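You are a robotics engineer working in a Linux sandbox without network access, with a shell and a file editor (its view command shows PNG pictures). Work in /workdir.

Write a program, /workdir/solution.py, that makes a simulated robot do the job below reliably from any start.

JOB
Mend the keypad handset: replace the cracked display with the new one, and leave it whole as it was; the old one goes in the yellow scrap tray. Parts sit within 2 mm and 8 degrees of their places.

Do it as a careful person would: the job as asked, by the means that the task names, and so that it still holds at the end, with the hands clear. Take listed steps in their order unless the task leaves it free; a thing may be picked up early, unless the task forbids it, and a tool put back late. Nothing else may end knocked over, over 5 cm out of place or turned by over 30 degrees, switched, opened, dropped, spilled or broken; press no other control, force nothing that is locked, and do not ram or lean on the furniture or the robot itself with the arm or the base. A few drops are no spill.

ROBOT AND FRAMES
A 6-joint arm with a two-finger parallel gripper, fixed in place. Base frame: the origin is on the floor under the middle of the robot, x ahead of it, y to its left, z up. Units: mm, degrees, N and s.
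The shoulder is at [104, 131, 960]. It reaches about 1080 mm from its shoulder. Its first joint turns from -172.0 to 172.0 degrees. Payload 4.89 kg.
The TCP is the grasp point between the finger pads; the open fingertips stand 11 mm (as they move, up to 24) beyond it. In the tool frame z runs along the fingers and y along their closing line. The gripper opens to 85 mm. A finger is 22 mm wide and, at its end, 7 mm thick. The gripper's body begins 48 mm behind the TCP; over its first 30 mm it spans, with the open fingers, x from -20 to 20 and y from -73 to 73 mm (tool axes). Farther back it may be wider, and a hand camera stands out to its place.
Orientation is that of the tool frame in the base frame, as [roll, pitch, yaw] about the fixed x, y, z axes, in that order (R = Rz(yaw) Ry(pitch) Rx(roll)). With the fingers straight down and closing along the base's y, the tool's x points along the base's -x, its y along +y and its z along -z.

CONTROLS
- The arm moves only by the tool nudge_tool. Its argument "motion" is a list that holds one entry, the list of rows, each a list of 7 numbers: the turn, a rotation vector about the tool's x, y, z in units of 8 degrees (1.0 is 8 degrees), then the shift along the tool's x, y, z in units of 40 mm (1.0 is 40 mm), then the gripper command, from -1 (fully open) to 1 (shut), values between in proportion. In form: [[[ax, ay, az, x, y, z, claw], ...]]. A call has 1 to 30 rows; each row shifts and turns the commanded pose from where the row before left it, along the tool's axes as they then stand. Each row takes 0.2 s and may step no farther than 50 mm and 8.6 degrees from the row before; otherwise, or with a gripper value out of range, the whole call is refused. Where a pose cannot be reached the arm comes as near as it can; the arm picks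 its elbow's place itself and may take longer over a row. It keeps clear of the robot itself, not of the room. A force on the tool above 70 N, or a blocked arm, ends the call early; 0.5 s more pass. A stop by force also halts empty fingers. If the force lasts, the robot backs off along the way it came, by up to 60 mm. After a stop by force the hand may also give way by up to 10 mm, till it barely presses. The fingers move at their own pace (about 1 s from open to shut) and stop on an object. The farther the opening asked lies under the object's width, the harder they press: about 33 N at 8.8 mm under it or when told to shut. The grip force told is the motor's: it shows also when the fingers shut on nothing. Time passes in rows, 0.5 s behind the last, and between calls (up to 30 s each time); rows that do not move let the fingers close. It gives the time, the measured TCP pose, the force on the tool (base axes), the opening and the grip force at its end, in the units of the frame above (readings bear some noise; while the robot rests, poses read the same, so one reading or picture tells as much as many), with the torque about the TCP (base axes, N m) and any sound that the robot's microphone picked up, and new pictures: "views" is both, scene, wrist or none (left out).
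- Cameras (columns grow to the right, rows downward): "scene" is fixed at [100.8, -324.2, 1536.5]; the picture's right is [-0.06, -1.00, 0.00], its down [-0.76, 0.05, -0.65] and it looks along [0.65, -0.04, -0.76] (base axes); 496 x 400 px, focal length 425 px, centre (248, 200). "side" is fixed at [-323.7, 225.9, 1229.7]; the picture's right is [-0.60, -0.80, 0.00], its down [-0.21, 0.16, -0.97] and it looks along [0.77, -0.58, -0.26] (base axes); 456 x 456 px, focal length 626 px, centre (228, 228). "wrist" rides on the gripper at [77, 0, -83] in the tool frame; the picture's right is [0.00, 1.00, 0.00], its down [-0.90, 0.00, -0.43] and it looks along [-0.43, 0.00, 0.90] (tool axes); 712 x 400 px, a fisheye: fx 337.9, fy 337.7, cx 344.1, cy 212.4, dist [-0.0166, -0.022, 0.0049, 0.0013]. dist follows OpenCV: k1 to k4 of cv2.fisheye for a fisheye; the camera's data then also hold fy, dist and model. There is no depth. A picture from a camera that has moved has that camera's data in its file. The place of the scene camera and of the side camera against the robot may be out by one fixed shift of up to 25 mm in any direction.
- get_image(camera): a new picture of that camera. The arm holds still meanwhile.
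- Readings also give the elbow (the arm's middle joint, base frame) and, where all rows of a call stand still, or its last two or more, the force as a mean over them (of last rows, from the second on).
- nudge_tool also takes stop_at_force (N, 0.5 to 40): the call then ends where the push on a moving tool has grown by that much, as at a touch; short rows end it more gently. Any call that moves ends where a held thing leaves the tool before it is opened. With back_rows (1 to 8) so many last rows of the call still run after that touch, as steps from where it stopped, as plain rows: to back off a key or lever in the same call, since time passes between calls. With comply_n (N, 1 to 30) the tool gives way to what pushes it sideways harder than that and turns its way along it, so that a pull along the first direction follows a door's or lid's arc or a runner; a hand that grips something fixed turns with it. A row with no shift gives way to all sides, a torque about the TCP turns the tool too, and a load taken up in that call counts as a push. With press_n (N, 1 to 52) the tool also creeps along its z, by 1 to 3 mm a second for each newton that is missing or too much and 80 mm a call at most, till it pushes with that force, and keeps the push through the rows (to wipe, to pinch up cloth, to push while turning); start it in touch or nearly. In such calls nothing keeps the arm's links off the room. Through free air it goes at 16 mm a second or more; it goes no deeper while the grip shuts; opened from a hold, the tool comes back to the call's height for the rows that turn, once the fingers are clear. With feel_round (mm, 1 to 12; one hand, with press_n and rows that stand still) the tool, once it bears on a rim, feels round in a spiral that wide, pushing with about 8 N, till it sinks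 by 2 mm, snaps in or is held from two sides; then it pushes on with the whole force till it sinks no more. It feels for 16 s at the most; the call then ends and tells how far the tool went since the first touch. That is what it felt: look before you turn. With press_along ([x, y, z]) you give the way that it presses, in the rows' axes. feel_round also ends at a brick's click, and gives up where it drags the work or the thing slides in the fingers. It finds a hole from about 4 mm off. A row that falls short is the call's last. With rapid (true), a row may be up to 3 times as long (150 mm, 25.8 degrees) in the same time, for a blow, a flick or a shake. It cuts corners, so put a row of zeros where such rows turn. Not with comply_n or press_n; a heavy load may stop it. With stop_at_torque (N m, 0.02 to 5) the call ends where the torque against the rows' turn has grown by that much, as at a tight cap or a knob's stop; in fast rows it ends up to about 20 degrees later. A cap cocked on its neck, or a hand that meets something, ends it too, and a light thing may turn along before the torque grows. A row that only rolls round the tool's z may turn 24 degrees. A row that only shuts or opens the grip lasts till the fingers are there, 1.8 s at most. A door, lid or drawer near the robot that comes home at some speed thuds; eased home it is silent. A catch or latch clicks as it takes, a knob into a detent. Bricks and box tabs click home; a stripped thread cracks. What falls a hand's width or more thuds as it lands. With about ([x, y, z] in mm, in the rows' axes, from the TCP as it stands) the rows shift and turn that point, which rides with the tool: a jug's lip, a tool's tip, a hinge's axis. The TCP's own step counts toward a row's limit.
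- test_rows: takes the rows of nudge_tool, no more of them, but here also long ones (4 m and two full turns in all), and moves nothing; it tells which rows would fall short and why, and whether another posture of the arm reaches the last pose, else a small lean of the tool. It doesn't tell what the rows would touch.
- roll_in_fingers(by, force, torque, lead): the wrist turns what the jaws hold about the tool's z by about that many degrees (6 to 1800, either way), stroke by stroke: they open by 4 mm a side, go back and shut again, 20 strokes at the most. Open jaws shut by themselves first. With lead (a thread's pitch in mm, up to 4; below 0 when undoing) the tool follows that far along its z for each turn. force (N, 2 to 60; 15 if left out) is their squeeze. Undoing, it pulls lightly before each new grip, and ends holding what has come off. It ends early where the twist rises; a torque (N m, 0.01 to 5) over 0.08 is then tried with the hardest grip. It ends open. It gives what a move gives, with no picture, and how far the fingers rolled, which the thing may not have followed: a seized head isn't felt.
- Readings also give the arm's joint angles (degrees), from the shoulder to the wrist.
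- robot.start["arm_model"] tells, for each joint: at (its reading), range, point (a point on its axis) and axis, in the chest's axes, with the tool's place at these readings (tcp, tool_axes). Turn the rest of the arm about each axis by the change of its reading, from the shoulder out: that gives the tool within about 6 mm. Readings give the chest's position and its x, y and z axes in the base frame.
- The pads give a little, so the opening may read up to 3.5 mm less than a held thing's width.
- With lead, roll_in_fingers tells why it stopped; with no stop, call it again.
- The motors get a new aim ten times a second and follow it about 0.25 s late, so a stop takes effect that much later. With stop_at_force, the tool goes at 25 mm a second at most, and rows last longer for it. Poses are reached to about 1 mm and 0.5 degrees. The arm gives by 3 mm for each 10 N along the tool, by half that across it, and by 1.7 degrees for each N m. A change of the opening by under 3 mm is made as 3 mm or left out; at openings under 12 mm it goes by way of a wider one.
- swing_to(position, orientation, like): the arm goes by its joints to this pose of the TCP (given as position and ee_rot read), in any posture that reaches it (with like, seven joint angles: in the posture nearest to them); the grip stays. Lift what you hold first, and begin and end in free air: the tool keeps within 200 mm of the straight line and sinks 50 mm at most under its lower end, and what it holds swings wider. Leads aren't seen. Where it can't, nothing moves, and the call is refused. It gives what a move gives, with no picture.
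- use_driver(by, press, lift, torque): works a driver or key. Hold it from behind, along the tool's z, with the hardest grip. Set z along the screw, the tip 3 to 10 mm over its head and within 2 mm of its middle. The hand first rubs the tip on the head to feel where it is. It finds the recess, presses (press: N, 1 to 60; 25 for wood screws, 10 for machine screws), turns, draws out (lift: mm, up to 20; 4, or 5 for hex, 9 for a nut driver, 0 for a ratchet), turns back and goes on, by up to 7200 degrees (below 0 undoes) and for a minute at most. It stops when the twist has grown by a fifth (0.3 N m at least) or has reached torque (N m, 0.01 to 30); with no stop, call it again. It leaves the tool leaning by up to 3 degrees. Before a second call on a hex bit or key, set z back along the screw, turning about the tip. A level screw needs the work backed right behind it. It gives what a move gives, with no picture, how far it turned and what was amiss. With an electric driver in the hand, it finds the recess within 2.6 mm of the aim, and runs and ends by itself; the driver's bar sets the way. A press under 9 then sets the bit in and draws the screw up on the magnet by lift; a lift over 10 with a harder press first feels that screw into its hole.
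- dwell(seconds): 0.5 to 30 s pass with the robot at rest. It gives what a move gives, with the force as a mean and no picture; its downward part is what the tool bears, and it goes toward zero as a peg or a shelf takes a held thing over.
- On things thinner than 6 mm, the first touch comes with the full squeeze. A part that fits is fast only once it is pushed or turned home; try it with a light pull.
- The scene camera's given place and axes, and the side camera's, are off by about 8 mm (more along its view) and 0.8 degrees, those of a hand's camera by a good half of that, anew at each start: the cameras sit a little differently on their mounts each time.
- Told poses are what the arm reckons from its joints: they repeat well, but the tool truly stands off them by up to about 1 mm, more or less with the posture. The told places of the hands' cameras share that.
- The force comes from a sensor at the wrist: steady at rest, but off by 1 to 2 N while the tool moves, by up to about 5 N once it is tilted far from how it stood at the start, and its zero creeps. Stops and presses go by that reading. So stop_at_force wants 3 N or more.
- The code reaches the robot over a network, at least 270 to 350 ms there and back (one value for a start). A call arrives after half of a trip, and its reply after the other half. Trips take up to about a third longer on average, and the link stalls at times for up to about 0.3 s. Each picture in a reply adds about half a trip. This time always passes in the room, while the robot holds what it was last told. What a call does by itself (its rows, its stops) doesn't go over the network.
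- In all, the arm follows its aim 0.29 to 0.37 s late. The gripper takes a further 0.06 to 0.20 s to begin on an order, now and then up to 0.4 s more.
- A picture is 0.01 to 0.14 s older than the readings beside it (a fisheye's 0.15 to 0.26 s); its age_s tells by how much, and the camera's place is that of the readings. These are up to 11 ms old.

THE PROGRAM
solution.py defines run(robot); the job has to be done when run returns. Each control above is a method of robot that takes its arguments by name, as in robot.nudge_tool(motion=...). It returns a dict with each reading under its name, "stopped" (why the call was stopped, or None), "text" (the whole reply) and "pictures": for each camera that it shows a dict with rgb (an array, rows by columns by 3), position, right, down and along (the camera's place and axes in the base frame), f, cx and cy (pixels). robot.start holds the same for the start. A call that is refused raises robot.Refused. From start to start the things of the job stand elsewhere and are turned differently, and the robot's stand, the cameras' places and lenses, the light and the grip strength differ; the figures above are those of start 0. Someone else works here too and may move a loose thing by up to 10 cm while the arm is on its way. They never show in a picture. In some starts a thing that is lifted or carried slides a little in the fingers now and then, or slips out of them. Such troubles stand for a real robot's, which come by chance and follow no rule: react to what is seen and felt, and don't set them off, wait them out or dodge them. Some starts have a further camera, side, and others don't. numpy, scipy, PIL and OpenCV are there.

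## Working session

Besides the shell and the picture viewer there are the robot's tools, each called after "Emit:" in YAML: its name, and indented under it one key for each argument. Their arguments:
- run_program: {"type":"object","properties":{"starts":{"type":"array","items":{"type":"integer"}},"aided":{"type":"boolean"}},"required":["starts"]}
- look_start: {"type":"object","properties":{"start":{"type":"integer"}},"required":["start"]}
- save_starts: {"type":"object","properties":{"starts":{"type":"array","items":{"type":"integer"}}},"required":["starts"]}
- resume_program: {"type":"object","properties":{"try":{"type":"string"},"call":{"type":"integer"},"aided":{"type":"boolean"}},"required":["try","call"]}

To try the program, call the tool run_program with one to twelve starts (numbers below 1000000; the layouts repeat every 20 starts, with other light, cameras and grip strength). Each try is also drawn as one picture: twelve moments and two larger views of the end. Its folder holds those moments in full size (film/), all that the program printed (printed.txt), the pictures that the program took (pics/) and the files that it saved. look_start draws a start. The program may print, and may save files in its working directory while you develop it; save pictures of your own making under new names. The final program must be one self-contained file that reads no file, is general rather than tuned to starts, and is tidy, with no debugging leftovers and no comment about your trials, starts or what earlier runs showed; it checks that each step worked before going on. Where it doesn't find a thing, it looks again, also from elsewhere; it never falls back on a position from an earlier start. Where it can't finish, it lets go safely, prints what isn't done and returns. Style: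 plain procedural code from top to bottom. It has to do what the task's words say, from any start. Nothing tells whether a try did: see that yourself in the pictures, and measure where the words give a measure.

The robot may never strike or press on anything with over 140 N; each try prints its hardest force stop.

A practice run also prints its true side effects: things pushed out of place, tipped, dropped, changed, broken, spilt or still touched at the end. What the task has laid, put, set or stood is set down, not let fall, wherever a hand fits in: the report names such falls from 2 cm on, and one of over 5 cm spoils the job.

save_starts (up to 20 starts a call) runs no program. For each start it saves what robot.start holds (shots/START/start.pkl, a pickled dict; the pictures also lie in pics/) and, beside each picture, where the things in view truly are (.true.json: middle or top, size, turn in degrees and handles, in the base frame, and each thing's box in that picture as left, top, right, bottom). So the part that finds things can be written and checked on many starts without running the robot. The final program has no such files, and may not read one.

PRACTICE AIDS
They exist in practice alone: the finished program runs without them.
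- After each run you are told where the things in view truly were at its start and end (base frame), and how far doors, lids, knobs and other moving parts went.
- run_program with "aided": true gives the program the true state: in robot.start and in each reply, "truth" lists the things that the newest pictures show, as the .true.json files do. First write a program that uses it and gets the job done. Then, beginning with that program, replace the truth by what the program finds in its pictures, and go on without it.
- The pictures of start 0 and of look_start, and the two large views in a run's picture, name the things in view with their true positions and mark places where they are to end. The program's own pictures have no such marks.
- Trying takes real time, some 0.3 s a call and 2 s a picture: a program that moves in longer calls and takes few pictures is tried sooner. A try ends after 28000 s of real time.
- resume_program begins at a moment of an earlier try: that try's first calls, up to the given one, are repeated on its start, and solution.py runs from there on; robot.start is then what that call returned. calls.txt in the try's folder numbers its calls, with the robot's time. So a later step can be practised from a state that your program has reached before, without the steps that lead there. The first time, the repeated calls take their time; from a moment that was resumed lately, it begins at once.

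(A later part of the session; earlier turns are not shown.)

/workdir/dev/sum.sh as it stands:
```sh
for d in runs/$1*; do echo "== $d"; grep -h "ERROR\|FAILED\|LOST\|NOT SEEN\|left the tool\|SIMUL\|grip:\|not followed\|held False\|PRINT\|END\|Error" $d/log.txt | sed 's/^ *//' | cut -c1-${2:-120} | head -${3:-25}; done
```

Emit:
run_program:
  starts: [309,312,314,315,316,317,318,319,329,349,324,337]

```text
start 309: the program ran to its end; ended at 349 s after 185 calls; force stops 0; side effects: none; picture: runs/032_start309/film.png
truly, at the start (base frame, mm): rubber keypad middle [535.0, -444.0, 769.0], turned 180.0 degrees; new display middle [425.0, -418.0, 752.0], turned -177.0 degrees; white display bezel middle [535.0, -496.0, 768.0], turned 180.0 degrees; clear display window middle [535.0, -496.0, 771.0], turned 180.0 degrees; red front cover middle [535.0, -473.0, 769.0], turned 180.0 degrees; cracked display middle [535.0, -496.0, 767.0], turned 180.0 degrees; scrap top [690.0, -398.0, 747.0], turned 180.0 degrees
truly, at the end (base frame, mm): rubber keypad middle [535.0, -445.0, 769.0], turned 180.0 degrees; new display middle [535.0, -496.0, 767.0], turned -180.0 degrees; white display bezel middle [535.0, -496.0, 768.0], turned -180.0 degrees; clear display window middle [535.0, -496.0, 771.0], turned -180.0 degrees; red front cover middle [535.0, -473.0, 769.0], turned 180.0 degrees; cracked display middle [689.0, -397.0, 749.0], turned 180.0 degrees; scrap top [690.0, -398.0, 747.0], turned 180.0 degrees; clamped keypad handset middle [535.0, -473.0, 755.0], turned 180.0 degrees; green parts mat middle [535.0, -463.0, 745.0], turned -180.0 degrees; yellow scrap tray middle [690.0, -398.0, 752.0], turned 180.0 degrees; keypad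 handset leaflet middle [543.0, -769.0, 873.0], turned -169.0 degrees
Done: the new display is in, the cover has snapped on and the cracked display lies in the tray.

start 312: the program ran to its end; ended at 357 s after 190 calls; force stops 0; side effects: none; picture: runs/032_start312/film.png
truly, at the start (base frame, mm): rubber keypad middle [635.0, -494.0, 769.0], turned 180.0 degrees; new display middle [525.0, -468.0, 752.0], turned -177.0 degrees; white display bezel middle [635.0, -546.0, 768.0], turned 180.0 degrees; clear display window middle [635.0, -546.0, 771.0], turned 180.0 degrees; red front cover middle [635.0, -523.0, 769.0], turned 180.0 degrees; cracked display middle [635.0, -546.0, 767.0], turned 180.0 degrees; scrap top [790.0, -448.0, 747.0], turned 180.0 degrees; red phone middle [-10.0, -701.0, 807.0], turned 180.0 degrees; blue phone middle [-88.0, -701.0, 807.0], turned -180.0 degrees
truly, at the end (base frame, mm): rubber keypad middle [635.0, -495.0, 769.0], turned -180.0 degrees; new display middle [635.0, -546.0, 767.0], turned 180.0 degrees; white display bezel middle [635.0, -546.0, 768.0], turned 180.0 degrees; clear display window middle [635.0, -546.0, 771.0], turned -180.0 degrees; red front cover middle [635.0, -523.0, 769.0], turned -180.0 degrees; cracked display middle [790.0, -449.0, 749.0], turned -180.0 degrees; scrap top [790.0, -448.0, 747.0], turned 180.0 degrees; clamped keypad handset middle [635.0, -523.0, 755.0], turned 180.0 degrees; green parts mat middle [635.0, -513.0, 745.0], turned -180.0 degrees; yellow scrap tray middle [790.0, -448.0, 752.0], turned 180.0 degrees; keypad handset leaflet middle [622.0, -824.0, 873.0], turned 177.0 degrees
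Done: the new display is in, the cover has snapped on and the cracked display lies in the tray.

start 314: the program ran to its end; ended at 395 s after 204 calls; force stops 0; side effects: none; picture: runs/032_start314/film.png
truly, at the start (base frame, mm): rubber keypad middle [635.0, -444.0, 769.0], turned 180.0 degrees; new display middle [525.0, -418.0, 752.0], turned -177.0 degrees; white display bezel middle [635.0, -496.0, 768.0], turned 180.0 degrees; clear display window middle [635.0, -496.0, 771.0], turned 180.0 degrees; red front cover middle [635.0, -473.0, 769.0], turned 180.0 degrees; cracked display middle [635.0, -496.0, 767.0], turned 180.0 degrees; scrap top [790.0, -398.0, 747.0], turned 180.0 degrees; clamped keypad handset middle [635.0, -473.0, 755.0], turned 180.0 degrees; green parts mat middle [635.0, -463.0, 745.0], turned 180.0 degrees
truly, at the end (base frame, mm): rubber keypad middle [635.0, -445.0, 769.0], turned -180.0 degrees; new display middle [635.0, -496.0, 767.0], turned -180.0 degrees; white display bezel middle [635.0, -496.0, 768.0], turned 180.0 degrees; clear display window middle [635.0, -496.0, 771.0], turned 180.0 degrees; red front cover middle [635.0, -473.0, 769.0], turned -180.0 degrees; cracked display middle [790.0, -397.0, 749.0], turned 180.0 degrees; scrap top [790.0, -398.0, 747.0], turned 180.0 degrees; clamped keypad handset middle [635.0, -473.0, 755.0], turned -180.0 degrees; green parts mat middle [635.0, -463.0, 745.0], turned -180.0 degrees; yellow scrap tray middle [790.0, -398.0, 752.0], turned 180.0 degrees; keypad handset leaflet middle [713.0, -781.0, 873.0], turned -175.0 degrees
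Done: the new display is in, the cover has snapped on and the cracked display lies in the tray.

start 315: the program ran to its end; ended at 355 s after 181 calls; force stops 0; side effects: none; picture: runs/032_start315/film.png
truly, at the start (base frame, mm): rubber keypad middle [635.0, -444.0, 769.0], turned 180.0 degrees; new display middle [525.0, -418.0, 752.0], turned -177.0 degrees; white display bezel middle [635.0, -496.0, 768.0], turned 180.0 degrees; clear display window middle [635.0, -496.0, 771.0], turned 180.0 degrees; red front cover middle [635.0, -473.0, 769.0], turned 180.0 degrees; cracked display middle [635.0, -496.0, 767.0], turned 180.0 degrees; scrap top [790.0, -398.0, 747.0], turned 180.0 degrees; red phone middle [-10.0, -651.0, 807.0], turned 180.0 degrees
truly, at the end (base frame, mm): rubber keypad middle [635.0, -445.0, 769.0], turned -180.0 degrees; new display middle [635.0, -497.0, 767.0], turned 180.0 degrees; white display bezel middle [635.0, -497.0, 768.0], turned -180.0 degrees; clear display window middle [635.0, -497.0, 771.0], turned -180.0 degrees; red front cover middle [635.0, -473.0, 769.0], turned 180.0 degrees; cracked display middle [790.0, -398.0, 749.0], turned -180.0 degrees; scrap top [790.0, -398.0, 747.0], turned 180.0 degrees; clamped keypad handset middle [635.0, -473.0, 755.0], turned 180.0 degrees; green parts mat middle [635.0, -463.0, 745.0], turned -180.0 degrees; yellow scrap tray middle [790.0, -398.0, 752.0], turned 180.0 degrees; keypad handset leaflet middle [703.0, -768.0, 873.0], turned -174.0 degrees
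Done: the new display is in, the cover has snapped on and the cracked display lies in the tray.

start 316: the program ran to its end; ended at 376 s after 197 calls; force stops 0; side effects: none; picture: runs/032_start316/film.png
truly, at the start (base frame, mm): rubber keypad middle [585.0, -444.0, 769.0], turned 180.0 degrees; new display middle [475.0, -418.0, 752.0], turned -177.0 degrees; white display bezel middle [585.0, -496.0, 768.0], turned 180.0 degrees; clear display window middle [585.0, -496.0, 771.0], turned 180.0 degrees; red front cover middle [585.0, -473.0, 769.0], turned 180.0 degrees; cracked display middle [585.0, -496.0, 767.0], turned 180.0 degrees; scrap top [740.0, -398.0, 747.0], turned 180.0 degrees
truly, at the end (base frame, mm): rubber keypad middle [585.0, -445.0, 769.0], turned 180.0 degrees; new display middle [585.0, -497.0, 767.0], turned -180.0 degrees; white display bezel middle [585.0, -496.0, 768.0], turned -180.0 degrees; clear display window middle [585.0, -496.0, 771.0], turned -180.0 degrees; red front cover middle [585.0, -473.0, 769.0], turned 180.0 degrees; cracked display middle [740.0, -399.0, 749.0], turned -180.0 degrees; scrap top [740.0, -398.0, 747.0], turned -180.0 degrees; clamped keypad handset middle [585.0, -473.0, 755.0], turned 180.0 degrees; green parts mat middle [585.0, -463.0, 745.0], turned -180.0 degrees; yellow scrap tray middle [740.0, -398.0, 752.0], turned -180.0 degrees; keypad handset leaflet middle [560.0, -768.0, 873.0], turned -164.0 degrees
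Done: the new display is in, the cover has snapped on and the cracked display lies in the tray.

start 317: the program ran to its end; ended at 362 s after 183 calls; force stops 0; side effects: none; picture: runs/032_start317/film.png
truly, at the start (base frame, mm): rubber keypad middle [635.0, -494.0, 769.0], turned 180.0 degrees; new display middle [525.0, -468.0, 752.0], turned -177.0 degrees; white display bezel middle [635.0, -546.0, 768.0], turned 180.0 degrees; clear display window middle [635.0, -546.0, 771.0], turned 180.0 degrees; red front cover middle [635.0, -523.0, 769.0], turned 180.0 degrees; cracked display middle [635.0, -546.0, 767.0], turned 180.0 degrees; scrap top [790.0, -448.0, 747.0], turned 180.0 degrees
truly, at the end (base frame, mm): rubber keypad middle [635.0, -495.0, 769.0], turned -180.0 degrees; new display middle [635.0, -546.0, 767.0], turned -179.0 degrees; white display bezel middle [635.0, -546.0, 768.0], turned -180.0 degrees; clear display window middle [635.0, -546.0, 771.0], turned -180.0 degrees; red front cover middle [635.0, -523.0, 769.0], turned -180.0 degrees; cracked display middle [790.0, -447.0, 749.0], turned 180.0 degrees; scrap top [790.0, -448.0, 747.0], turned 180.0 degrees; clamped keypad handset middle [635.0, -523.0, 755.0], turned -180.0 degrees; green parts mat middle [635.0, -513.0, 745.0], turned -180.0 degrees; yellow scrap tray middle [790.0, -448.0, 752.0], turned 180.0 degrees; keypad handset leaflet middle [737.0, -828.0, 873.0], turned -163.0 degrees
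Done: the new display is in, the cover has snapped on and the cracked display lies in the tray.

start 318: the program ran to its end; ended at 404 s after 196 calls; force stops 0; side effects: none; picture: runs/032_start318/film.png
truly, at the start (base frame, mm): rubber keypad middle [635.0, -494.0, 769.0], turned 180.0 degrees; new display middle [525.0, -468.0, 752.0], turned -177.0 degrees; white display bezel middle [635.0, -546.0, 768.0], turned 180.0 degrees; clear display window middle [635.0, -546.0, 771.0], turned 180.0 degrees; red front cover middle [635.0, -523.0, 769.0], turned 180.0 degrees; cracked display middle [635.0, -546.0, 767.0], turned 180.0 degrees; scrap top [790.0, -448.0, 747.0], turned 180.0 degrees
truly, at the end (base frame, mm): rubber keypad middle [635.0, -495.0, 769.0], turned 180.0 degrees; new display middle [635.0, -546.0, 767.0], turned -180.0 degrees; white display bezel middle [635.0, -546.0, 768.0], turned 180.0 degrees; clear display window middle [635.0, -546.0, 771.0], turned -180.0 degrees; red front cover middle [635.0, -523.0, 769.0], turned 180.0 degrees; cracked display middle [790.0, -447.0, 749.0], turned -180.0 degrees; scrap top [790.0, -448.0, 747.0], turned 180.0 degrees; clamped keypad handset middle [635.0, -523.0, 755.0], turned 180.0 degrees; green parts mat middle [635.0, -513.0, 745.0], turned 180.0 degrees; yellow scrap tray middle [790.0, -448.0, 752.0], turned 180.0 degrees; keypad handset leaflet middle [624.0, -816.0, 873.0], turned 174.0 degrees
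Done: the new display is in, the cover has snapped on and the cracked display lies in the tray.

start 319: the program ran to its end; ended at 663 s after 320 calls; force stops 0; side effects: none; picture: runs/032_start319/film.png
truly, at the start (base frame, mm): rubber keypad middle [585.0, -444.0, 769.0], turned 180.0 degrees; new display middle [475.0, -418.0, 752.0], turned -177.0 degrees; white display bezel middle [585.0, -496.0, 768.0], turned 180.0 degrees; clear display window middle [585.0, -496.0, 771.0], turned 180.0 degrees; red front cover middle [585.0, -473.0, 769.0], turned 180.0 degrees; cracked display middle [585.0, -496.0, 767.0], turned 180.0 degrees; scrap top [740.0, -398.0, 747.0], turned 180.0 degrees; yellow scrap tray middle [740.0, -398.0, 752.0], turned 180.0 degrees
truly, at the end (base frame, mm): rubber keypad middle [585.0, -445.0, 769.0], turned 180.0 degrees; new display middle [585.0, -496.0, 767.0], turned -180.0 degrees; white display bezel middle [585.0, -496.0, 768.0], turned -180.0 degrees; clear display window middle [585.0, -496.0, 771.0], turned -180.0 degrees; red front cover middle [585.0, -473.0, 769.0], turned -180.0 degrees; cracked display middle [739.0, -397.0, 749.0], turned -180.0 degrees; scrap top [740.0, -398.0, 747.0], turned 180.0 degrees; clamped keypad handset middle [585.0, -473.0, 755.0], turned -180.0 degrees; green parts mat middle [585.0, -463.0, 745.0], turned 180.0 degrees; yellow scrap tray middle [740.0, -398.0, 752.0], turned 180.0 degrees; keypad handset leaflet middle [497.0, -728.0, 873.0], turned -176.0 degrees
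Done: the new display is in, the cover has snapped on and the cracked display lies in the tray.

start 329: the program ran to its end; ended at 370 s after 190 calls; force stops 0; side effects: none; picture: runs/032_start329/film.png
truly, at the start (base frame, mm): rubber keypad middle [535.0, -444.0, 769.0], turned 180.0 degrees; new display middle [425.0, -418.0, 752.0], turned -177.0 degrees; white display bezel middle [535.0, -496.0, 768.0], turned 180.0 degrees; clear display window middle [535.0, -496.0, 771.0], turned 180.0 degrees; red front cover middle [535.0, -473.0, 769.0], turned 180.0 degrees; cracked display middle [535.0, -496.0, 767.0], turned 180.0 degrees; scrap top [690.0, -398.0, 747.0], turned 180.0 degrees
truly, at the end (base frame, mm): rubber keypad middle [535.0, -445.0, 769.0], turned -180.0 degrees; new display middle [535.0, -497.0, 767.0], turned -180.0 degrees; white display bezel middle [535.0, -496.0, 768.0], turned 180.0 degrees; clear display window middle [535.0, -496.0, 771.0], turned -180.0 degrees; red front cover middle [535.0, -474.0, 769.0], turned -180.0 degrees; cracked display middle [691.0, -397.0, 749.0], turned -180.0 degrees; scrap top [690.0, -398.0, 747.0], turned 180.0 degrees; clamped keypad handset middle [535.0, -474.0, 755.0], turned -180.0 degrees; green parts mat middle [535.0, -463.0, 745.0], turned -180.0 degrees; yellow scrap tray middle [690.0, -398.0, 752.0], turned 180.0 degrees; keypad handset leaflet middle [543.0, -769.0, 873.0], turned -169.0 degrees
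Done: the new display is in, the cover has snapped on and the cracked display lies in the tray.

start 349: the program ran to its end; ended at 367 s after 183 calls; force stops 0; side effects: none; picture: runs/032_start349/film.png
truly, at the start (base frame, mm): rubber keypad middle [535.0, -444.0, 769.0], turned 180.0 degrees; new display middle [425.0, -418.0, 752.0], turned -177.0 degrees; white display bezel middle [535.0, -496.0, 768.0], turned 180.0 degrees; clear display window middle [535.0, -496.0, 771.0], turned 180.0 degrees; red front cover middle [535.0, -473.0, 769.0], turned 180.0 degrees; cracked display middle [535.0, -496.0, 767.0], turned 180.0 degrees; scrap top [690.0, -398.0, 747.0], turned 180.0 degrees
truly, at the end (base frame, mm): rubber keypad middle [535.0, -445.0, 769.0], turned 180.0 degrees; new display middle [535.0, -496.0, 767.0], turned 180.0 degrees; white display bezel middle [535.0, -496.0, 768.0], turned 180.0 degrees; clear display window middle [535.0, -496.0, 771.0], turned 180.0 degrees; red front cover middle [535.0, -473.0, 769.0], turned -180.0 degrees; cracked display middle [689.0, -397.0, 749.0], turned 180.0 degrees; scrap top [690.0, -398.0, 747.0], turned 180.0 degrees; clamped keypad handset middle [535.0, -473.0, 755.0], turned 180.0 degrees; green parts mat middle [535.0, -463.0, 745.0], turned 180.0 degrees; yellow scrap tray middle [690.0, -398.0, 752.0], turned 180.0 degrees; keypad handset leaflet middle [543.0, -769.0, 873.0], turned -169.0 degrees
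Done: the new display is in, the cover has snapped on and the cracked display lies in the tray.

start 324: the program ran to its end; ended at 368 s after 186 calls; force stops 0; side effects: none; picture: runs/032_start324/film.png
truly, at the start (base frame, mm): rubber keypad middle [635.0, -544.0, 769.0], turned 180.0 degrees; new display middle [525.0, -518.0, 752.0], turned -177.0 degrees; white display bezel middle [635.0, -596.0, 768.0], turned 180.0 degrees; clear display window middle [635.0, -596.0, 771.0], turned 180.0 degrees; red front cover middle [635.0, -573.0, 769.0], turned 180.0 degrees; cracked display middle [635.0, -596.0, 767.0], turned 180.0 degrees; scrap top [790.0, -498.0, 747.0], turned 180.0 degrees
truly, at the end (base frame, mm): rubber keypad middle [635.0, -545.0, 769.0], turned -180.0 degrees; new display middle [635.0, -596.0, 767.0], turned 180.0 degrees; white display bezel middle [635.0, -596.0, 768.0], turned -179.0 degrees; clear display window middle [635.0, -596.0, 771.0], turned -180.0 degrees; red front cover middle [635.0, -573.0, 769.0], turned -180.0 degrees; cracked display middle [791.0, -498.0, 749.0], turned -180.0 degrees; scrap top [790.0, -498.0, 747.0], turned 180.0 degrees; clamped keypad handset middle [635.0, -573.0, 755.0], turned -180.0 degrees; green parts mat middle [635.0, -563.0, 745.0], turned -180.0 degrees; yellow scrap tray middle [790.0, -498.0, 752.0], turned 180.0 degrees; keypad handset leaflet middle [648.0, -845.0, 873.0], turned 174.0 degrees
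Done: the new display is in, the cover has snapped on and the cracked display lies in the tray.

start 337: the program ran to its end; ended at 385 s after 191 calls; force stops 0; side effects: none; picture: runs/032_start337/film.png
truly, at the start (base frame, mm): rubber keypad middle [635.0, -494.0, 769.0], turned 180.0 degrees; new display middle [525.0, -468.0, 752.0], turned -177.0 degrees; white display bezel middle [635.0, -546.0, 768.0], turned 180.0 degrees; clear display window middle [635.0, -546.0, 771.0], turned 180.0 degrees; red front cover middle [635.0, -523.0, 769.0], turned 180.0 degrees; cracked display middle [635.0, -546.0, 767.0], turned 180.0 degrees; scrap top [790.0, -448.0, 747.0], turned 180.0 degrees
truly, at the end (base frame, mm): rubber keypad middle [635.0, -495.0, 769.0], turned -180.0 degrees; new display middle [635.0, -546.0, 767.0], turned -180.0 degrees; white display bezel middle [636.0, -546.0, 768.0], turned 180.0 degrees; clear display window middle [635.0, -546.0, 771.0], turned 180.0 degrees; red front cover middle [635.0, -523.0, 769.0], turned -180.0 degrees; cracked display middle [790.0, -449.0, 749.0], turned 180.0 degrees; scrap top [790.0, -448.0, 747.0], turned 180.0 degrees; clamped keypad handset middle [635.0, -523.0, 755.0], turned -180.0 degrees; green parts mat middle [635.0, -513.0, 745.0], turned -180.0 degrees; yellow scrap tray middle [790.0, -448.0, 752.0], turned 180.0 degrees; keypad handset leaflet middle [737.0, -828.0, 873.0], turned -163.0 degrees
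Done: the new display is in, the cover has snapped on and the cracked display lies in the tray.
```

```bash
cd /workdir && sh dev/sum.sh 032 140 30 | grep -v "PRINT\|END" | tr '\n' '|' | sed 's/== runs\//\n/g' | cut -c1-900; echo; grep -v "^ *#" runs/032_start319/log.txt | sed 's/  */ /g' | grep "measure\|touch\|ERROR\|LOST\|grip\|FAIL" | cut -c1-105 | sed -n 3,60p
```

```text
032_start309|
032_start312|
032_start314|
032_start315|
032_start316|
032_start317|
032_start318|
032_start319|LINE-UP FAILED|measure bezel v34 NOT SEEN at [ -18.71 -182.49  -26.94] [-0.13 -0.03 -0.26] |ERROR measure the window has left the bezel|ERROR inspect the window has left the bezel|ERROR install the window has left the bezel|grip: blocked 0.0 90 0.0 [-22.22  49.28   5.38] [-0.    0.   86.57] wrist -55|grip: blocked 0.0 0 0.0 [ -19.5  -182.44    1.97] [ -0.  -25.  179.7] wrist -136|#242 [584.1, -496.2, 799.3] [-179.6, -26.1, -90.6] F [-0.1, 0.3, -0.1] gap 33.6 0.0 ['stopped in row 1: the held thing left the tool; the co|LINE-UP FAILED|LOST|grip: blocked 0.0 0 0.0 [-23.81   1.31  29.1 ] [ -0.   -25.    -1.97] wrist 37|
032_start324|
032_start329|
032_start337|
032_start349|#102 [535.5, -496.8, 793.6] [-179.8, 0.0, 89.7] F [0.0, -0.4, 0.2] gap 28.4 0.1 ['stopped in row 13: the held thing left the tool; the comma|LOST|LINE-UP FAILED|LOST|

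 measure glazed bezel v15 [ 0.02 0.02 -0.05] [-0.09 -0.33 0.06] q [0.89 0.97] rim [0.81 0.54 0.28 1. ] ji
 measure glazed bezel v17 [ 17.57 152.39 -22.1 ] [0. 0. 0.06] q [0.94 0.94] rim [0.99 0.65 0.59 0.99] jig
 measure cracked display v19 [-0.12 0.02 -0.38] [0.02 0.67 0.21] q [0.98 0.83] cr 27 jig [ 585.29 -472.94
 measure cracked display v22 [ 98.81 -154.29 -18.18] [-0.35 0.63 0.36] q [0.84 0.84] cr 21 jig [ 585.29 -
 measure new display v24 [ 77.72 110.19 -15.23] [-0.32 -0.1 3.07] q [0.99 0.88] cr 2 jig [ 585.29 -472.94
 touch [-0.77 0.33 0.68] [-0.37 -0.03 0.11]
 measure new display v28 [-0.16 -0.17 -0.16] [-0.03 0.23 0.09] q [0.99 0.86] cr 2 jig [ 585.38 -473.09] 8
 measure glazed bezel v30 [ 17.72 152.71 -22.1 ] [0. 0. 0.09] q [0.92 0.95] rim [0.96 0.64 0.57 0.96] jig
 LINE-UP FAILED
 measure bezel v34 NOT SEEN at [ -18.71 -182.49 -26.94] [-0.13 -0.03 -0.26] 
 measure bezel v37 [ 0.72 49.15 -14.47] [-0.14 -1. -3.55] q [0.8 0.97] jig [ 585.28 -472.95] 89.9
 ERROR measure the window has left the bezel
 ERROR inspect the window has left the bezel
 ERROR install the window has left the bezel
 measure cover v39 [ -38.84 -101.82 -22.1 ] [ 0. 0. -0.1] q [0.91 1. ] jig [ 585.28 -472.95] 89.9
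 measure window v41 [ 4.04 -182.33 -27.1 ] [ 0. 0. -0.28] q [0.85 0.89] jig [ 585.28 -472.95] 89.9
 measure bezel v44 [ 0.78 49.28 -14.29] [-0.85 -0.51 -3.43] q [0.91 0.96] jig [ 585.45 -473.04] 90.0
 grip: blocked 0.0 90 0.0 [-22.22 49.28 5.38] [-0. 0. 86.57] wrist -55
 measure bezel v46 [ 28.84 144.47 -22.1 ] [ 0. 0. -0.18] q [0.93 0.96] jig [ 585.45 -473.04] 90.0
 measure cracked display v48 [ 98.53 -153.86 -19.52] [0.65 0. 0.04] q [0.86 0.79] cr 23 jig [ 585.45 -473
 measure new display v50 [-0.48 -0. -0.7 ] [0.16 0.81 0.17] q [0.98 0.84] cr 2 jig [ 585.28 -472.98] 89.9
 measure bezel v52 [ 28.22 144.51 -22.1 ] [ 0. 0. -0.1] q [0.91 0.89] jig [ 585.28 -472.98] 89.9
 touch [ 0.09 -0.49 -0.39] [-0.3 -0.15 -0.21]
 measure bezel v56 [-0.04 0.04 -0.87] [ 1.34 0.35 -0.36] q [0.79 0.97] jig [ 585.26 -472.92] 89.9
 measure window v58 [ 4.09 -182.45 -27.1 ] [ 0. 0. -0.3] q [0.84 0.89] jig [ 585.26 -472.92] 89.9
 grip: blocked 0.0 0 0.0 [ -19.5 -182.44 1.97] [ -0. -25. 179.7] wrist -136
 LINE-UP FAILED
 LOST
 measure window v62 [-1.4 1.33 0.02] [ 0.23 1.48 -1.97] q [0.85 0.91] jig [ 585.38 -473.04] 89.9
 grip: blocked 0.0 0 0.0 [-23.81 1.31 29.1 ] [ -0. -25. -1.97] wrist 37
 touch [ 0.42 -0.07 0.09] [ 0.15 -0.38 -0.37]
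 measure window v66 [ 0.23 0.31 -0.46] [0.26 0.36 0.18] q [0.91 0.96] jig [ 585.29 -473.07] 89.9
 measure cover v68 [ -38.76 -101.83 -22.1 ] [ 0. 0. -0.08] q [0.89 0.99] jig [ 585.29 -473.07] 89.9
 touch [-0.45 -0.04 0.97] [0.09 0.37 0.27]
 measure cover v72 [-0.19 0.11 -0.37] [-0.2 0.3 0.25] q [0.95 0.99] jig [ 585.62 -473.21] 90.0
```

```bash
cd /workdir && cat dev/p1.py dev/p2.py > solution.py && python3 -c "import solution" && awk 'length>120' solution.py | wc -l && grep -n "open(\|pickle\|truth\|debug\|TODO\|trial\|_log" solution.py; grep -n "print(" solution.py; grep -n "#" solution.py | grep -v "# ------" | cut -c1-150; md5sum solution.py; cp solution.py dev/final1.py
```

```text
0
851:            print('Note: %s.' % trouble)
991:        print('Not done: the handset was not found, so nothing was changed.')
1007:    print(outcome)
16:# What is known so far: each thing's pose under its name; the robot, its last reply and view, the commanded pose (aim)
17:# and grip (claw), and the camera's true mount; the part in the hand, its pose there (held) and the width gripped; the
18:# sounds heard, the grips that missed, the mat's bare places, and the parts between display and cover (stack).
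93:ANY = np.zeros(3)  # no tint: any change of colour counts
110:GLAZED = WINDOW + 5 * np.eye(10)[2]  # the bezel with the window in it is measured by the window's sharper edges
112:# sure: least agreement of a find; seat: how far along the board; hold: height of the fingertips over the foot;
113:# squeeze: by how much the opening asked lies under the width
124:SLANT = 25  # the thin window is taken aslant, by the fingertips' corners
125:BAR = (4.15, 10.4)  # the middle and the width of the bar between the cover's openings
126:ONE_WAY = ('cover', 'new display', 'cracked display')  # the others look the same when turned half round
127:FREEDOM = {'jig': (0.01, 0.01), 'tray': (2.0, 0.01)}  # how far their height and lean may give in a fit
129:PLATE, MAT = -14.0, -22.1  # heights over the board: of the jig's plate and of the mat
130:VIEW, SURVEY = 50, 235  # heights of the TCP over the board when looking
131:# blocks (x, y, length, width, top): the plate, the clamps, the handset and its keys; the tray's floor and walls
135:HAND = frame(turn=[180, 0, 0])  # the tool over a part, with the camera on its keypad side
136:AXIS, REACH = np.array([60.0, 0.0]), 905  # the arm's first axis, and how far from it the tool can point straight down
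bccb433aa3a4eb649318462db9e594cc  solution.py
```

Emit:
run_program:
  starts: [5000,5021,5042,5063,5084,5105,5126,5147,5168,5189,5210,5231]

```text
start 5000: the program ran to its end; ended at 386 s after 206 calls; force stops 0; side effects: none; picture: runs/033_start5000/film.png
truly, at the start (base frame, mm): rubber keypad middle [635.0, -444.0, 769.0], turned 180.0 degrees; new display middle [525.0, -418.0, 752.0], turned -177.0 degrees; white display bezel middle [635.0, -496.0, 768.0], turned 180.0 degrees; clear display window middle [635.0, -496.0, 771.0], turned 180.0 degrees; red front cover middle [635.0, -473.0, 769.0], turned 180.0 degrees; cracked display middle [635.0, -496.0, 767.0], turned 180.0 degrees; scrap top [790.0, -398.0, 747.0], turned 180.0 degrees; clamped keypad handset middle [635.0, -473.0, 755.0], turned 180.0 degrees; green parts mat middle [635.0, -463.0, 745.0], turned 180.0 degrees; yellow scrap tray middle [790.0, -398.0, 752.0], turned 180.0 degrees
truly, at the end (base frame, mm): rubber keypad middle [635.0, -445.0, 769.0], turned -180.0 degrees; new display middle [635.0, -497.0, 767.0], turned 180.0 degrees; white display bezel middle [636.0, -496.0, 768.0], turned -180.0 degrees; clear display window middle [636.0, -496.0, 771.0], turned 180.0 degrees; red front cover middle [635.0, -473.0, 769.0], turned -180.0 degrees; cracked display middle [790.0, -397.0, 749.0], turned 180.0 degrees; scrap top [790.0, -398.0, 747.0], turned 180.0 degrees; clamped keypad handset middle [635.0, -473.0, 755.0], turned -180.0 degrees; green parts mat middle [635.0, -463.0, 745.0], turned -180.0 degrees; yellow scrap tray middle [790.0, -398.0, 752.0], turned 180.0 degrees; keypad handset leaflet middle [606.0, -755.0, 873.0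], turned -172.0 degrees
Done: the new display is in, the cover has snapped on and the cracked display lies in the tray.

start 5021: the program ran to its end; ended at 400 s after 233 calls; force stops 0; side effects: none; picture: runs/033_start5021/film.png
truly, at the start (base frame, mm): rubber keypad middle [635.0, -444.0, 769.0], turned 180.0 degrees; new display middle [525.0, -418.0, 752.0], turned -177.0 degrees; white display bezel middle [635.0, -496.0, 768.0], turned 180.0 degrees; clear display window middle [635.0, -496.0, 771.0], turned 180.0 degrees; red front cover middle [635.0, -473.0, 769.0], turned 180.0 degrees; cracked display middle [635.0, -496.0, 767.0], turned 180.0 degrees; scrap top [790.0, -398.0, 747.0], turned 180.0 degrees; red phone middle [-10.0, -651.0, 807.0], turned 180.0 degrees; blue phone middle [-88.0, -651.0, 807.0], turned -180.0 degrees
truly, at the end (base frame, mm): rubber keypad middle [635.0, -445.0, 769.0], turned -180.0 degrees; new display middle [635.0, -496.0, 767.0], turned -180.0 degrees; white display bezel middle [635.0, -496.0, 768.0], turned -180.0 degrees; clear display window middle [635.0, -496.0, 771.0], turned -180.0 degrees; red front cover middle [635.0, -473.0, 769.0], turned 180.0 degrees; cracked display middle [790.0, -398.0, 749.0], turned 180.0 degrees; scrap top [790.0, -398.0, 747.0], turned 180.0 degrees; clamped keypad handset middle [635.0, -473.0, 755.0], turned -180.0 degrees; green parts mat middle [635.0, -463.0, 745.0], turned -180.0 degrees; yellow scrap tray middle [790.0, -398.0, 752.0], turned 180.0 degrees; keypad handset leaflet middle [721.0, -720.0, 873.0], turned -178.0 degrees
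Done: the new display is in, the cover has snapped on and the cracked display lies in the tray.

start 5042: the program ran to its end; ended at 375 s after 188 calls; force stops 0; side effects: none; picture: runs/033_start5042/film.png
truly, at the start (base frame, mm): rubber keypad middle [685.0, -544.0, 769.0], turned 180.0 degrees; new display middle [575.0, -518.0, 752.0], turned -177.0 degrees; white display bezel middle [685.0, -596.0, 768.0], turned 180.0 degrees; clear display window middle [685.0, -596.0, 771.0], turned 180.0 degrees; red front cover middle [685.0, -573.0, 769.0], turned 180.0 degrees; cracked display middle [685.0, -596.0, 767.0], turned 180.0 degrees; scrap top [840.0, -498.0, 747.0], turned 180.0 degrees; green parts mat middle [685.0, -563.0, 745.0], turned 180.0 degrees; clamped keypad handset middle [685.0, -573.0, 755.0], turned 180.0 degrees
truly, at the end (base frame, mm): rubber keypad middle [685.0, -545.0, 769.0], turned 180.0 degrees; new display middle [685.0, -596.0, 767.0], turned -180.0 degrees; white display bezel middle [685.0, -596.0, 768.0], turned 180.0 degrees; clear display window middle [685.0, -596.0, 771.0], turned 180.0 degrees; red front cover middle [685.0, -573.0, 769.0], turned -180.0 degrees; cracked display middle [820.0, -485.0, 749.0], turned -180.0 degrees; scrap top [840.0, -498.0, 747.0], turned 180.0 degrees; clamped keypad handset middle [685.0, -573.0, 755.0], turned 180.0 degrees; green parts mat middle [685.0, -563.0, 745.0], turned -180.0 degrees; yellow scrap tray middle [840.0, -498.0, 752.0], turned 180.0 degrees; keypad handset leaflet middle [651.0, -852.0, 873.0], turned 178.0 degrees
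Done: the new display is in, the cover has snapped on and the cracked display lies in the tray.

start 5063: the program ran to its end; ended at 366 s after 194 calls; force stops 0; side effects: none; picture: runs/033_start5063/film.png
truly, at the start (base frame, mm): rubber keypad middle [585.0, -444.0, 769.0], turned 180.0 degrees; new display middle [475.0, -418.0, 752.0], turned -177.0 degrees; white display bezel middle [585.0, -496.0, 768.0], turned 180.0 degrees; clear display window middle [585.0, -496.0, 771.0], turned 180.0 degrees; red front cover middle [585.0, -473.0, 769.0], turned 180.0 degrees; cracked display middle [585.0, -496.0, 767.0], turned 180.0 degrees; scrap top [740.0, -398.0, 747.0], turned 180.0 degrees; yellow scrap tray middle [740.0, -398.0, 752.0], turned 180.0 degrees; clamped keypad handset middle [585.0, -473.0, 755.0], turned 180.0 degrees; green parts mat middle [585.0, -463.0, 745.0], turned 180.0 degrees
truly, at the end (base frame, mm): rubber keypad middle [585.0, -445.0, 769.0], turned -180.0 degrees; new display middle [585.0, -496.0, 767.0], turned -180.0 degrees; white display bezel middle [585.0, -496.0, 768.0], turned -180.0 degrees; clear display window middle [585.0, -496.0, 771.0], turned -180.0 degrees; red front cover middle [585.0, -473.0, 769.0], turned -180.0 degrees; cracked display middle [739.0, -397.0, 749.0], turned 180.0 degrees; scrap top [740.0, -398.0, 747.0], turned 180.0 degrees; clamped keypad handset middle [585.0, -473.0, 755.0], turned -180.0 degrees; green parts mat middle [585.0, -463.0, 745.0], turned -180.0 degrees; yellow scrap tray middle [740.0, -398.0, 752.0], turned 180.0 degrees; keypad handset leaflet middle [601.0, -764.0, 873.0], turned 173.0 degrees
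Done: the new display is in, the cover has snapped on and the cracked display lies in the tray.

start 5084: the program ran to its end; ended at 361 s after 185 calls; force stops 0; side effects: none; picture: runs/033_start5084/film.png
truly, at the start (base frame, mm): rubber keypad middle [635.0, -544.0, 769.0], turned 180.0 degrees; new display middle [525.0, -518.0, 752.0], turned -177.0 degrees; white display bezel middle [635.0, -596.0, 768.0], turned 180.0 degrees; clear display window middle [635.0, -596.0, 771.0], turned 180.0 degrees; red front cover middle [635.0, -573.0, 769.0], turned 180.0 degrees; cracked display middle [635.0, -596.0, 767.0], turned 180.0 degrees; scrap top [790.0, -498.0, 747.0], turned 180.0 degrees
truly, at the end (base frame, mm): rubber keypad middle [635.0, -545.0, 769.0], turned 180.0 degrees; new display middle [635.0, -596.0, 767.0], turned 180.0 degrees; white display bezel middle [635.0, -596.0, 768.0], turned 180.0 degrees; clear display window middle [635.0, -596.0, 771.0], turned 180.0 degrees; red front cover middle [635.0, -573.0, 769.0], turned -180.0 degrees; cracked display middle [790.0, -497.0, 749.0], turned -180.0 degrees; scrap top [790.0, -498.0, 747.0], turned 180.0 degrees; clamped keypad handset middle [635.0, -573.0, 755.0], turned 180.0 degrees; green parts mat middle [635.0, -563.0, 745.0], turned -180.0 degrees; yellow scrap tray middle [790.0, -498.0, 752.0], turned 180.0 degrees; keypad handset leaflet middle [648.0, -845.0, 873.0], turned 174.0 degrees
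Done: the new display is in, the cover has snapped on and the cracked display lies in the tray.

start 5105: the program ran to its end; ended at 354 s after 185 calls; force stops 0; side effects: none; picture: runs/033_start5105/film.png
truly, at the start (base frame, mm): rubber keypad middle [635.0, -494.0, 769.0], turned 180.0 degrees; new display middle [525.0, -468.0, 752.0], turned -177.0 degrees; white display bezel middle [635.0, -546.0, 768.0], turned 180.0 degrees; clear display window middle [635.0, -546.0, 771.0], turned 180.0 degrees; red front cover middle [635.0, -523.0, 769.0], turned 180.0 degrees; cracked display middle [635.0, -546.0, 767.0], turned 180.0 degrees; scrap top [790.0, -448.0, 747.0], turned 180.0 degrees
truly, at the end (base frame, mm): rubber keypad middle [635.0, -495.0, 769.0], turned -180.0 degrees; new display middle [635.0, -546.0, 767.0], turned 180.0 degrees; white display bezel middle [635.0, -546.0, 768.0], turned 180.0 degrees; clear display window middle [635.0, -546.0, 771.0], turned 180.0 degrees; red front cover middle [635.0, -523.0, 769.0], turned -180.0 degrees; cracked display middle [790.0, -447.0, 749.0], turned 180.0 degrees; scrap top [790.0, -448.0, 747.0], turned 180.0 degrees; clamped keypad handset middle [635.0, -523.0, 755.0], turned -180.0 degrees; green parts mat middle [635.0, -513.0, 745.0], turned -180.0 degrees; yellow scrap tray middle [790.0, -448.0, 752.0], turned 180.0 degrees; keypad handset leaflet middle [634.0, -795.0, 873.0], turned -170.0 degrees
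Done: the new display is in, the cover has snapped on and the cracked display lies in the tray.

start 5126: the program ran to its end; ended at 374 s after 196 calls; force stops 0; side effects: none; picture: runs/033_start5126/film.png
truly, at the start (base frame, mm): rubber keypad middle [535.0, -494.0, 769.0], turned 180.0 degrees; new display middle [425.0, -468.0, 752.0], turned -177.0 degrees; white display bezel middle [535.0, -546.0, 768.0], turned 180.0 degrees; clear display window middle [535.0, -546.0, 771.0], turned 180.0 degrees; red front cover middle [535.0, -523.0, 769.0], turned 180.0 degrees; cracked display middle [535.0, -546.0, 767.0], turned 180.0 degrees; scrap top [690.0, -448.0, 747.0], turned 180.0 degrees; red phone middle [-110.0, -701.0, 807.0], turned 180.0 degrees
truly, at the end (base frame, mm): rubber keypad middle [535.0, -495.0, 769.0], turned 180.0 degrees; new display middle [535.0, -546.0, 767.0], turned 180.0 degrees; white display bezel middle [535.0, -546.0, 768.0], turned 179.0 degrees; clear display window middle [535.0, -546.0, 771.0], turned 180.0 degrees; red front cover middle [535.0, -523.0, 769.0], turned 180.0 degrees; cracked display middle [680.0, -454.0, 749.0], turned 178.0 degrees; scrap top [690.0, -448.0, 747.0], turned 180.0 degrees; clamped keypad handset middle [535.0, -523.0, 755.0], turned 180.0 degrees; green parts mat middle [535.0, -513.0, 745.0], turned -180.0 degrees; yellow scrap tray middle [690.0, -448.0, 752.0], turned 180.0 degrees; keypad handset leaflet middle [499.0, -795.0, 873.0], turned 171.0 degrees
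Done: the new display is in, the cover has snapped on and the cracked display lies in the tray.

start 5147: the program ran to its end; ended at 410 s after 215 calls; force stops 0; side effects: none; picture: runs/033_start5147/film.png
truly, at the start (base frame, mm): rubber keypad middle [585.0, -444.0, 769.0], turned 180.0 degrees; new display middle [475.0, -418.0, 752.0], turned -177.0 degrees; white display bezel middle [585.0, -496.0, 768.0], turned 180.0 degrees; clear display window middle [585.0, -496.0, 771.0], turned 180.0 degrees; red front cover middle [585.0, -473.0, 769.0], turned 180.0 degrees; cracked display middle [585.0, -496.0, 767.0], turned 180.0 degrees; scrap top [740.0, -398.0, 747.0], turned 180.0 degrees
truly, at the end (base frame, mm): rubber keypad middle [585.0, -445.0, 769.0], turned -180.0 degrees; new display middle [585.0, -496.0, 767.0], turned 180.0 degrees; white display bezel middle [585.0, -496.0, 768.0], turned -180.0 degrees; clear display window middle [585.0, -495.0, 771.0], turned -180.0 degrees; red front cover middle [585.0, -473.0, 769.0], turned 180.0 degrees; cracked display middle [739.0, -397.0, 749.0], turned -180.0 degrees; scrap top [740.0, -398.0, 747.0], turned 180.0 degrees; clamped keypad handset middle [585.0, -473.0, 755.0], turned -180.0 degrees; green parts mat middle [585.0, -463.0, 745.0], turned -180.0 degrees; yellow scrap tray middle [740.0, -398.0, 752.0], turned 180.0 degrees; keypad handset leaflet middle [715.0, -775.0, 873.0], turned -169.0 degrees
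Done: the new display is in, the cover has snapped on and the cracked display lies in the tray.

start 5168: the program ran to its end; ended at 377 s after 205 calls; force stops 0; side effects: none; picture: runs/033_start5168/film.png
truly, at the start (base frame, mm): rubber keypad middle [585.0, -544.0, 769.0], turned 180.0 degrees; new display middle [475.0, -518.0, 752.0], turned -177.0 degrees; white display bezel middle [585.0, -596.0, 768.0], turned 180.0 degrees; clear display window middle [585.0, -596.0, 771.0], turned 180.0 degrees; red front cover middle [585.0, -573.0, 769.0], turned 180.0 degrees; cracked display middle [585.0, -596.0, 767.0], turned 180.0 degrees; scrap top [740.0, -498.0, 747.0], turned 180.0 degrees; red phone middle [-60.0, -751.0, 807.0], turned 180.0 degrees; blue phone middle [-138.0, -751.0, 807.0], turned -180.0 degrees
truly, at the end (base frame, mm): rubber keypad middle [585.0, -545.0, 769.0], turned 180.0 degrees; new display middle [585.0, -596.0, 767.0], turned 180.0 degrees; white display bezel middle [585.0, -596.0, 768.0], turned 180.0 degrees; clear display window middle [585.0, -596.0, 771.0], turned 180.0 degrees; red front cover middle [585.0, -573.0, 769.0], turned -180.0 degrees; cracked display middle [739.0, -497.0, 749.0], turned 180.0 degrees; scrap top [740.0, -498.0, 747.0], turned 180.0 degrees; clamped keypad handset middle [585.0, -573.0, 755.0], turned 180.0 degrees; green parts mat middle [585.0, -563.0, 745.0], turned 180.0 degrees; yellow scrap tray middle [740.0, -498.0, 752.0], turned 180.0 degrees; keypad handset leaflet middle [565.0, -864.0, 873.0], turned -168.0 degrees
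Done: the new display is in, the cover has snapped on and the cracked display lies in the tray.

start 5189: the program ran to its end; ended at 679 s after 342 calls; force stops 0; side effects: none; picture: runs/033_start5189/film.png
truly, at the start (base frame, mm): rubber keypad middle [535.0, -444.0, 769.0], turned 180.0 degrees; new display middle [425.0, -418.0, 752.0], turned -177.0 degrees; white display bezel middle [535.0, -496.0, 768.0], turned 180.0 degrees; clear display window middle [535.0, -496.0, 771.0], turned 180.0 degrees; red front cover middle [535.0, -473.0, 769.0], turned 180.0 degrees; cracked display middle [535.0, -496.0, 767.0], turned 180.0 degrees; scrap top [690.0, -398.0, 747.0], turned 180.0 degrees; red phone middle [-110.0, -651.0, 807.0], turned 180.0 degrees; blue phone middle [-188.0, -651.0, 807.0], turned -180.0 degrees
truly, at the end (base frame, mm): rubber keypad middle [535.0, -445.0, 769.0], turned -180.0 degrees; new display middle [535.0, -496.0, 767.0], turned -180.0 degrees; white display bezel middle [535.0, -496.0, 768.0], turned -180.0 degrees; clear display window middle [535.0, -495.0, 771.0], turned 180.0 degrees; red front cover middle [535.0, -473.0, 769.0], turned -180.0 degrees; cracked display middle [690.0, -397.0, 749.0], turned -180.0 degrees; scrap top [690.0, -398.0, 747.0], turned 180.0 degrees; clamped keypad handset middle [535.0, -473.0, 755.0], turned 180.0 degrees; green parts mat middle [535.0, -463.0, 745.0], turned 180.0 degrees; yellow scrap tray middle [690.0, -398.0, 752.0], turned 180.0 degrees; keypad handset leaflet middle [543.0, -769.0, 873.0], turned -169.0 degrees
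Done: the new display is in, the cover has snapped on and the cracked display lies in the tray.

start 5210: the program ran to its end; ended at 380 s after 186 calls; force stops 0; side effects: none; picture: runs/033_start5210/film.png
truly, at the start (base frame, mm): rubber keypad middle [585.0, -444.0, 769.0], turned 180.0 degrees; new display middle [475.0, -418.0, 752.0], turned -177.0 degrees; white display bezel middle [585.0, -496.0, 768.0], turned 180.0 degrees; clear display window middle [585.0, -496.0, 771.0], turned 180.0 degrees; red front cover middle [585.0, -473.0, 769.0], turned 180.0 degrees; cracked display middle [585.0, -496.0, 767.0], turned 180.0 degrees; scrap top [740.0, -398.0, 747.0], turned 180.0 degrees; clamped keypad handset middle [585.0, -473.0, 755.0], turned 180.0 degrees
truly, at the end (base frame, mm): rubber keypad middle [585.0, -445.0, 769.0], turned -180.0 degrees; new display middle [585.0, -496.0, 767.0], turned 180.0 degrees; white display bezel middle [585.0, -496.0, 768.0], turned -180.0 degrees; clear display window middle [585.0, -496.0, 771.0], turned -180.0 degrees; red front cover middle [585.0, -473.0, 769.0], turned 180.0 degrees; cracked display middle [741.0, -398.0, 749.0], turned 180.0 degrees; scrap top [740.0, -398.0, 747.0], turned -180.0 degrees; clamped keypad handset middle [585.0, -473.0, 755.0], turned -180.0 degrees; green parts mat middle [585.0, -463.0, 745.0], turned -180.0 degrees; yellow scrap tray middle [740.0, -398.0, 752.0], turned -180.0 degrees; keypad handset leaflet middle [670.0, -779.0, 873.0], turned -175.0 degrees
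Done: the new display is in, the cover has snapped on and the cracked display lies in the tray.

start 5231: the program ran to its end; ended at 469 s after 232 calls; force stops 0; side effects: none; picture: runs/033_start5231/film.png
truly, at the start (base frame, mm): rubber keypad middle [485.0, -544.0, 769.0], turned 180.0 degrees; new display middle [375.0, -518.0, 752.0], turned -177.0 degrees; white display bezel middle [485.0, -596.0, 768.0], turned 180.0 degrees; clear display window middle [485.0, -596.0, 771.0], turned 180.0 degrees; red front cover middle [485.0, -573.0, 769.0], turned 180.0 degrees; cracked display middle [485.0, -596.0, 767.0], turned 180.0 degrees; scrap top [640.0, -498.0, 747.0], turned 180.0 degrees; clamped keypad handset middle [485.0, -573.0, 755.0], turned 180.0 degrees; green parts mat middle [485.0, -563.0, 745.0], turned 180.0 degrees; yellow scrap tray middle [640.0, -498.0, 752.0], turned 180.0 degrees
truly, at the end (base frame, mm): rubber keypad middle [485.0, -544.0, 769.0], turned 180.0 degrees; new display middle [485.0, -596.0, 767.0], turned -180.0 degrees; white display bezel middle [485.0, -595.0, 768.0], turned -180.0 degrees; clear display window middle [485.0, -595.0, 771.0], turned -180.0 degrees; red front cover middle [485.0, -573.0, 769.0], turned -180.0 degrees; cracked display middle [639.0, -497.0, 749.0], turned 180.0 degrees; scrap top [640.0, -498.0, 747.0], turned 180.0 degrees; clamped keypad handset middle [485.0, -573.0, 755.0], turned 180.0 degrees; green parts mat middle [485.0, -563.0, 745.0], turned 180.0 degrees; yellow scrap tray middle [640.0, -498.0, 752.0], turned 180.0 degrees; keypad handset leaflet middle [400.0, -847.0, 873.0], turned 176.0 degrees
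Done: the new display is in, the cover has snapped on and the cracked display lies in the tray.
```

```bash
cd /workdir; for d in runs/033_*; do echo "$d $(grep -c get_image $d/calls.txt) $(ls $d/pics | grep -c png)"; done; ls runs/033_start5189/pics | head -8; md5sum solution.py runs/033_start5000/solution.py
```

```text
runs/033_start5000 41 44
runs/033_start5021 45 48
runs/033_start5042 41 44
runs/033_start5063 41 44
runs/033_start5084 41 44
runs/033_start5105 41 44
runs/033_start5126 41 44
runs/033_start5147 43 46
runs/033_start5168 41 44
runs/033_start5189 82 85
runs/033_start5210 41 44
runs/033_start5231 48 51
000_scene.json
000_scene.png
000_side.json
000_side.png
000_wrist.json
000_wrist.png
002_wrist.json
002_wrist.png
bccb433aa3a4eb649318462db9e594cc  solution.py
bccb433aa3a4eb649318462db9e594cc  runs/033_start5000/solution.py
```

```bash
cd /workdir && cat > dev/t14.py <<'E'
import sys,glob,cv2,numpy as np
rows=[]
for spec in sys.argv[1:]:
    run,idx=spec.split(':'); fs=sorted(glob.glob(f'/workdir/runs/{run}/pics/*_wrist.png'))[1:]
    for i in map(int,idx.split(',')):
        im=cv2.imread(fs[i])[:, 106:606]; im=cv2.resize(im,(250,200),interpolation=cv2.INTER_AREA)
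        im=np.clip(im*1.25,0,255).astype(np.uint8); cv2.putText(im,f'{run[-4:]} v{i}',(3,14),0,0.5,(0,255,255),1); rows.append(im)
while len(rows)%6: rows.append(rows[0]*0)
cv2.imwrite('/workdir/pics/m.png',np.vstack([np.hstack(rows[i:i+6]) for i in range(0,len(rows),6)]))
E
python3 dev/t14.py 033_start5021:12,17,22,25,26,28,29,30,32,36,38,40 033_start5147:12,17,21,23,28,36 033_start5231:12,17,19,21,24,27,29,31,33,35,37,39 033_start5189:12,17,19,22,33,45
```

```text
(no output)
```

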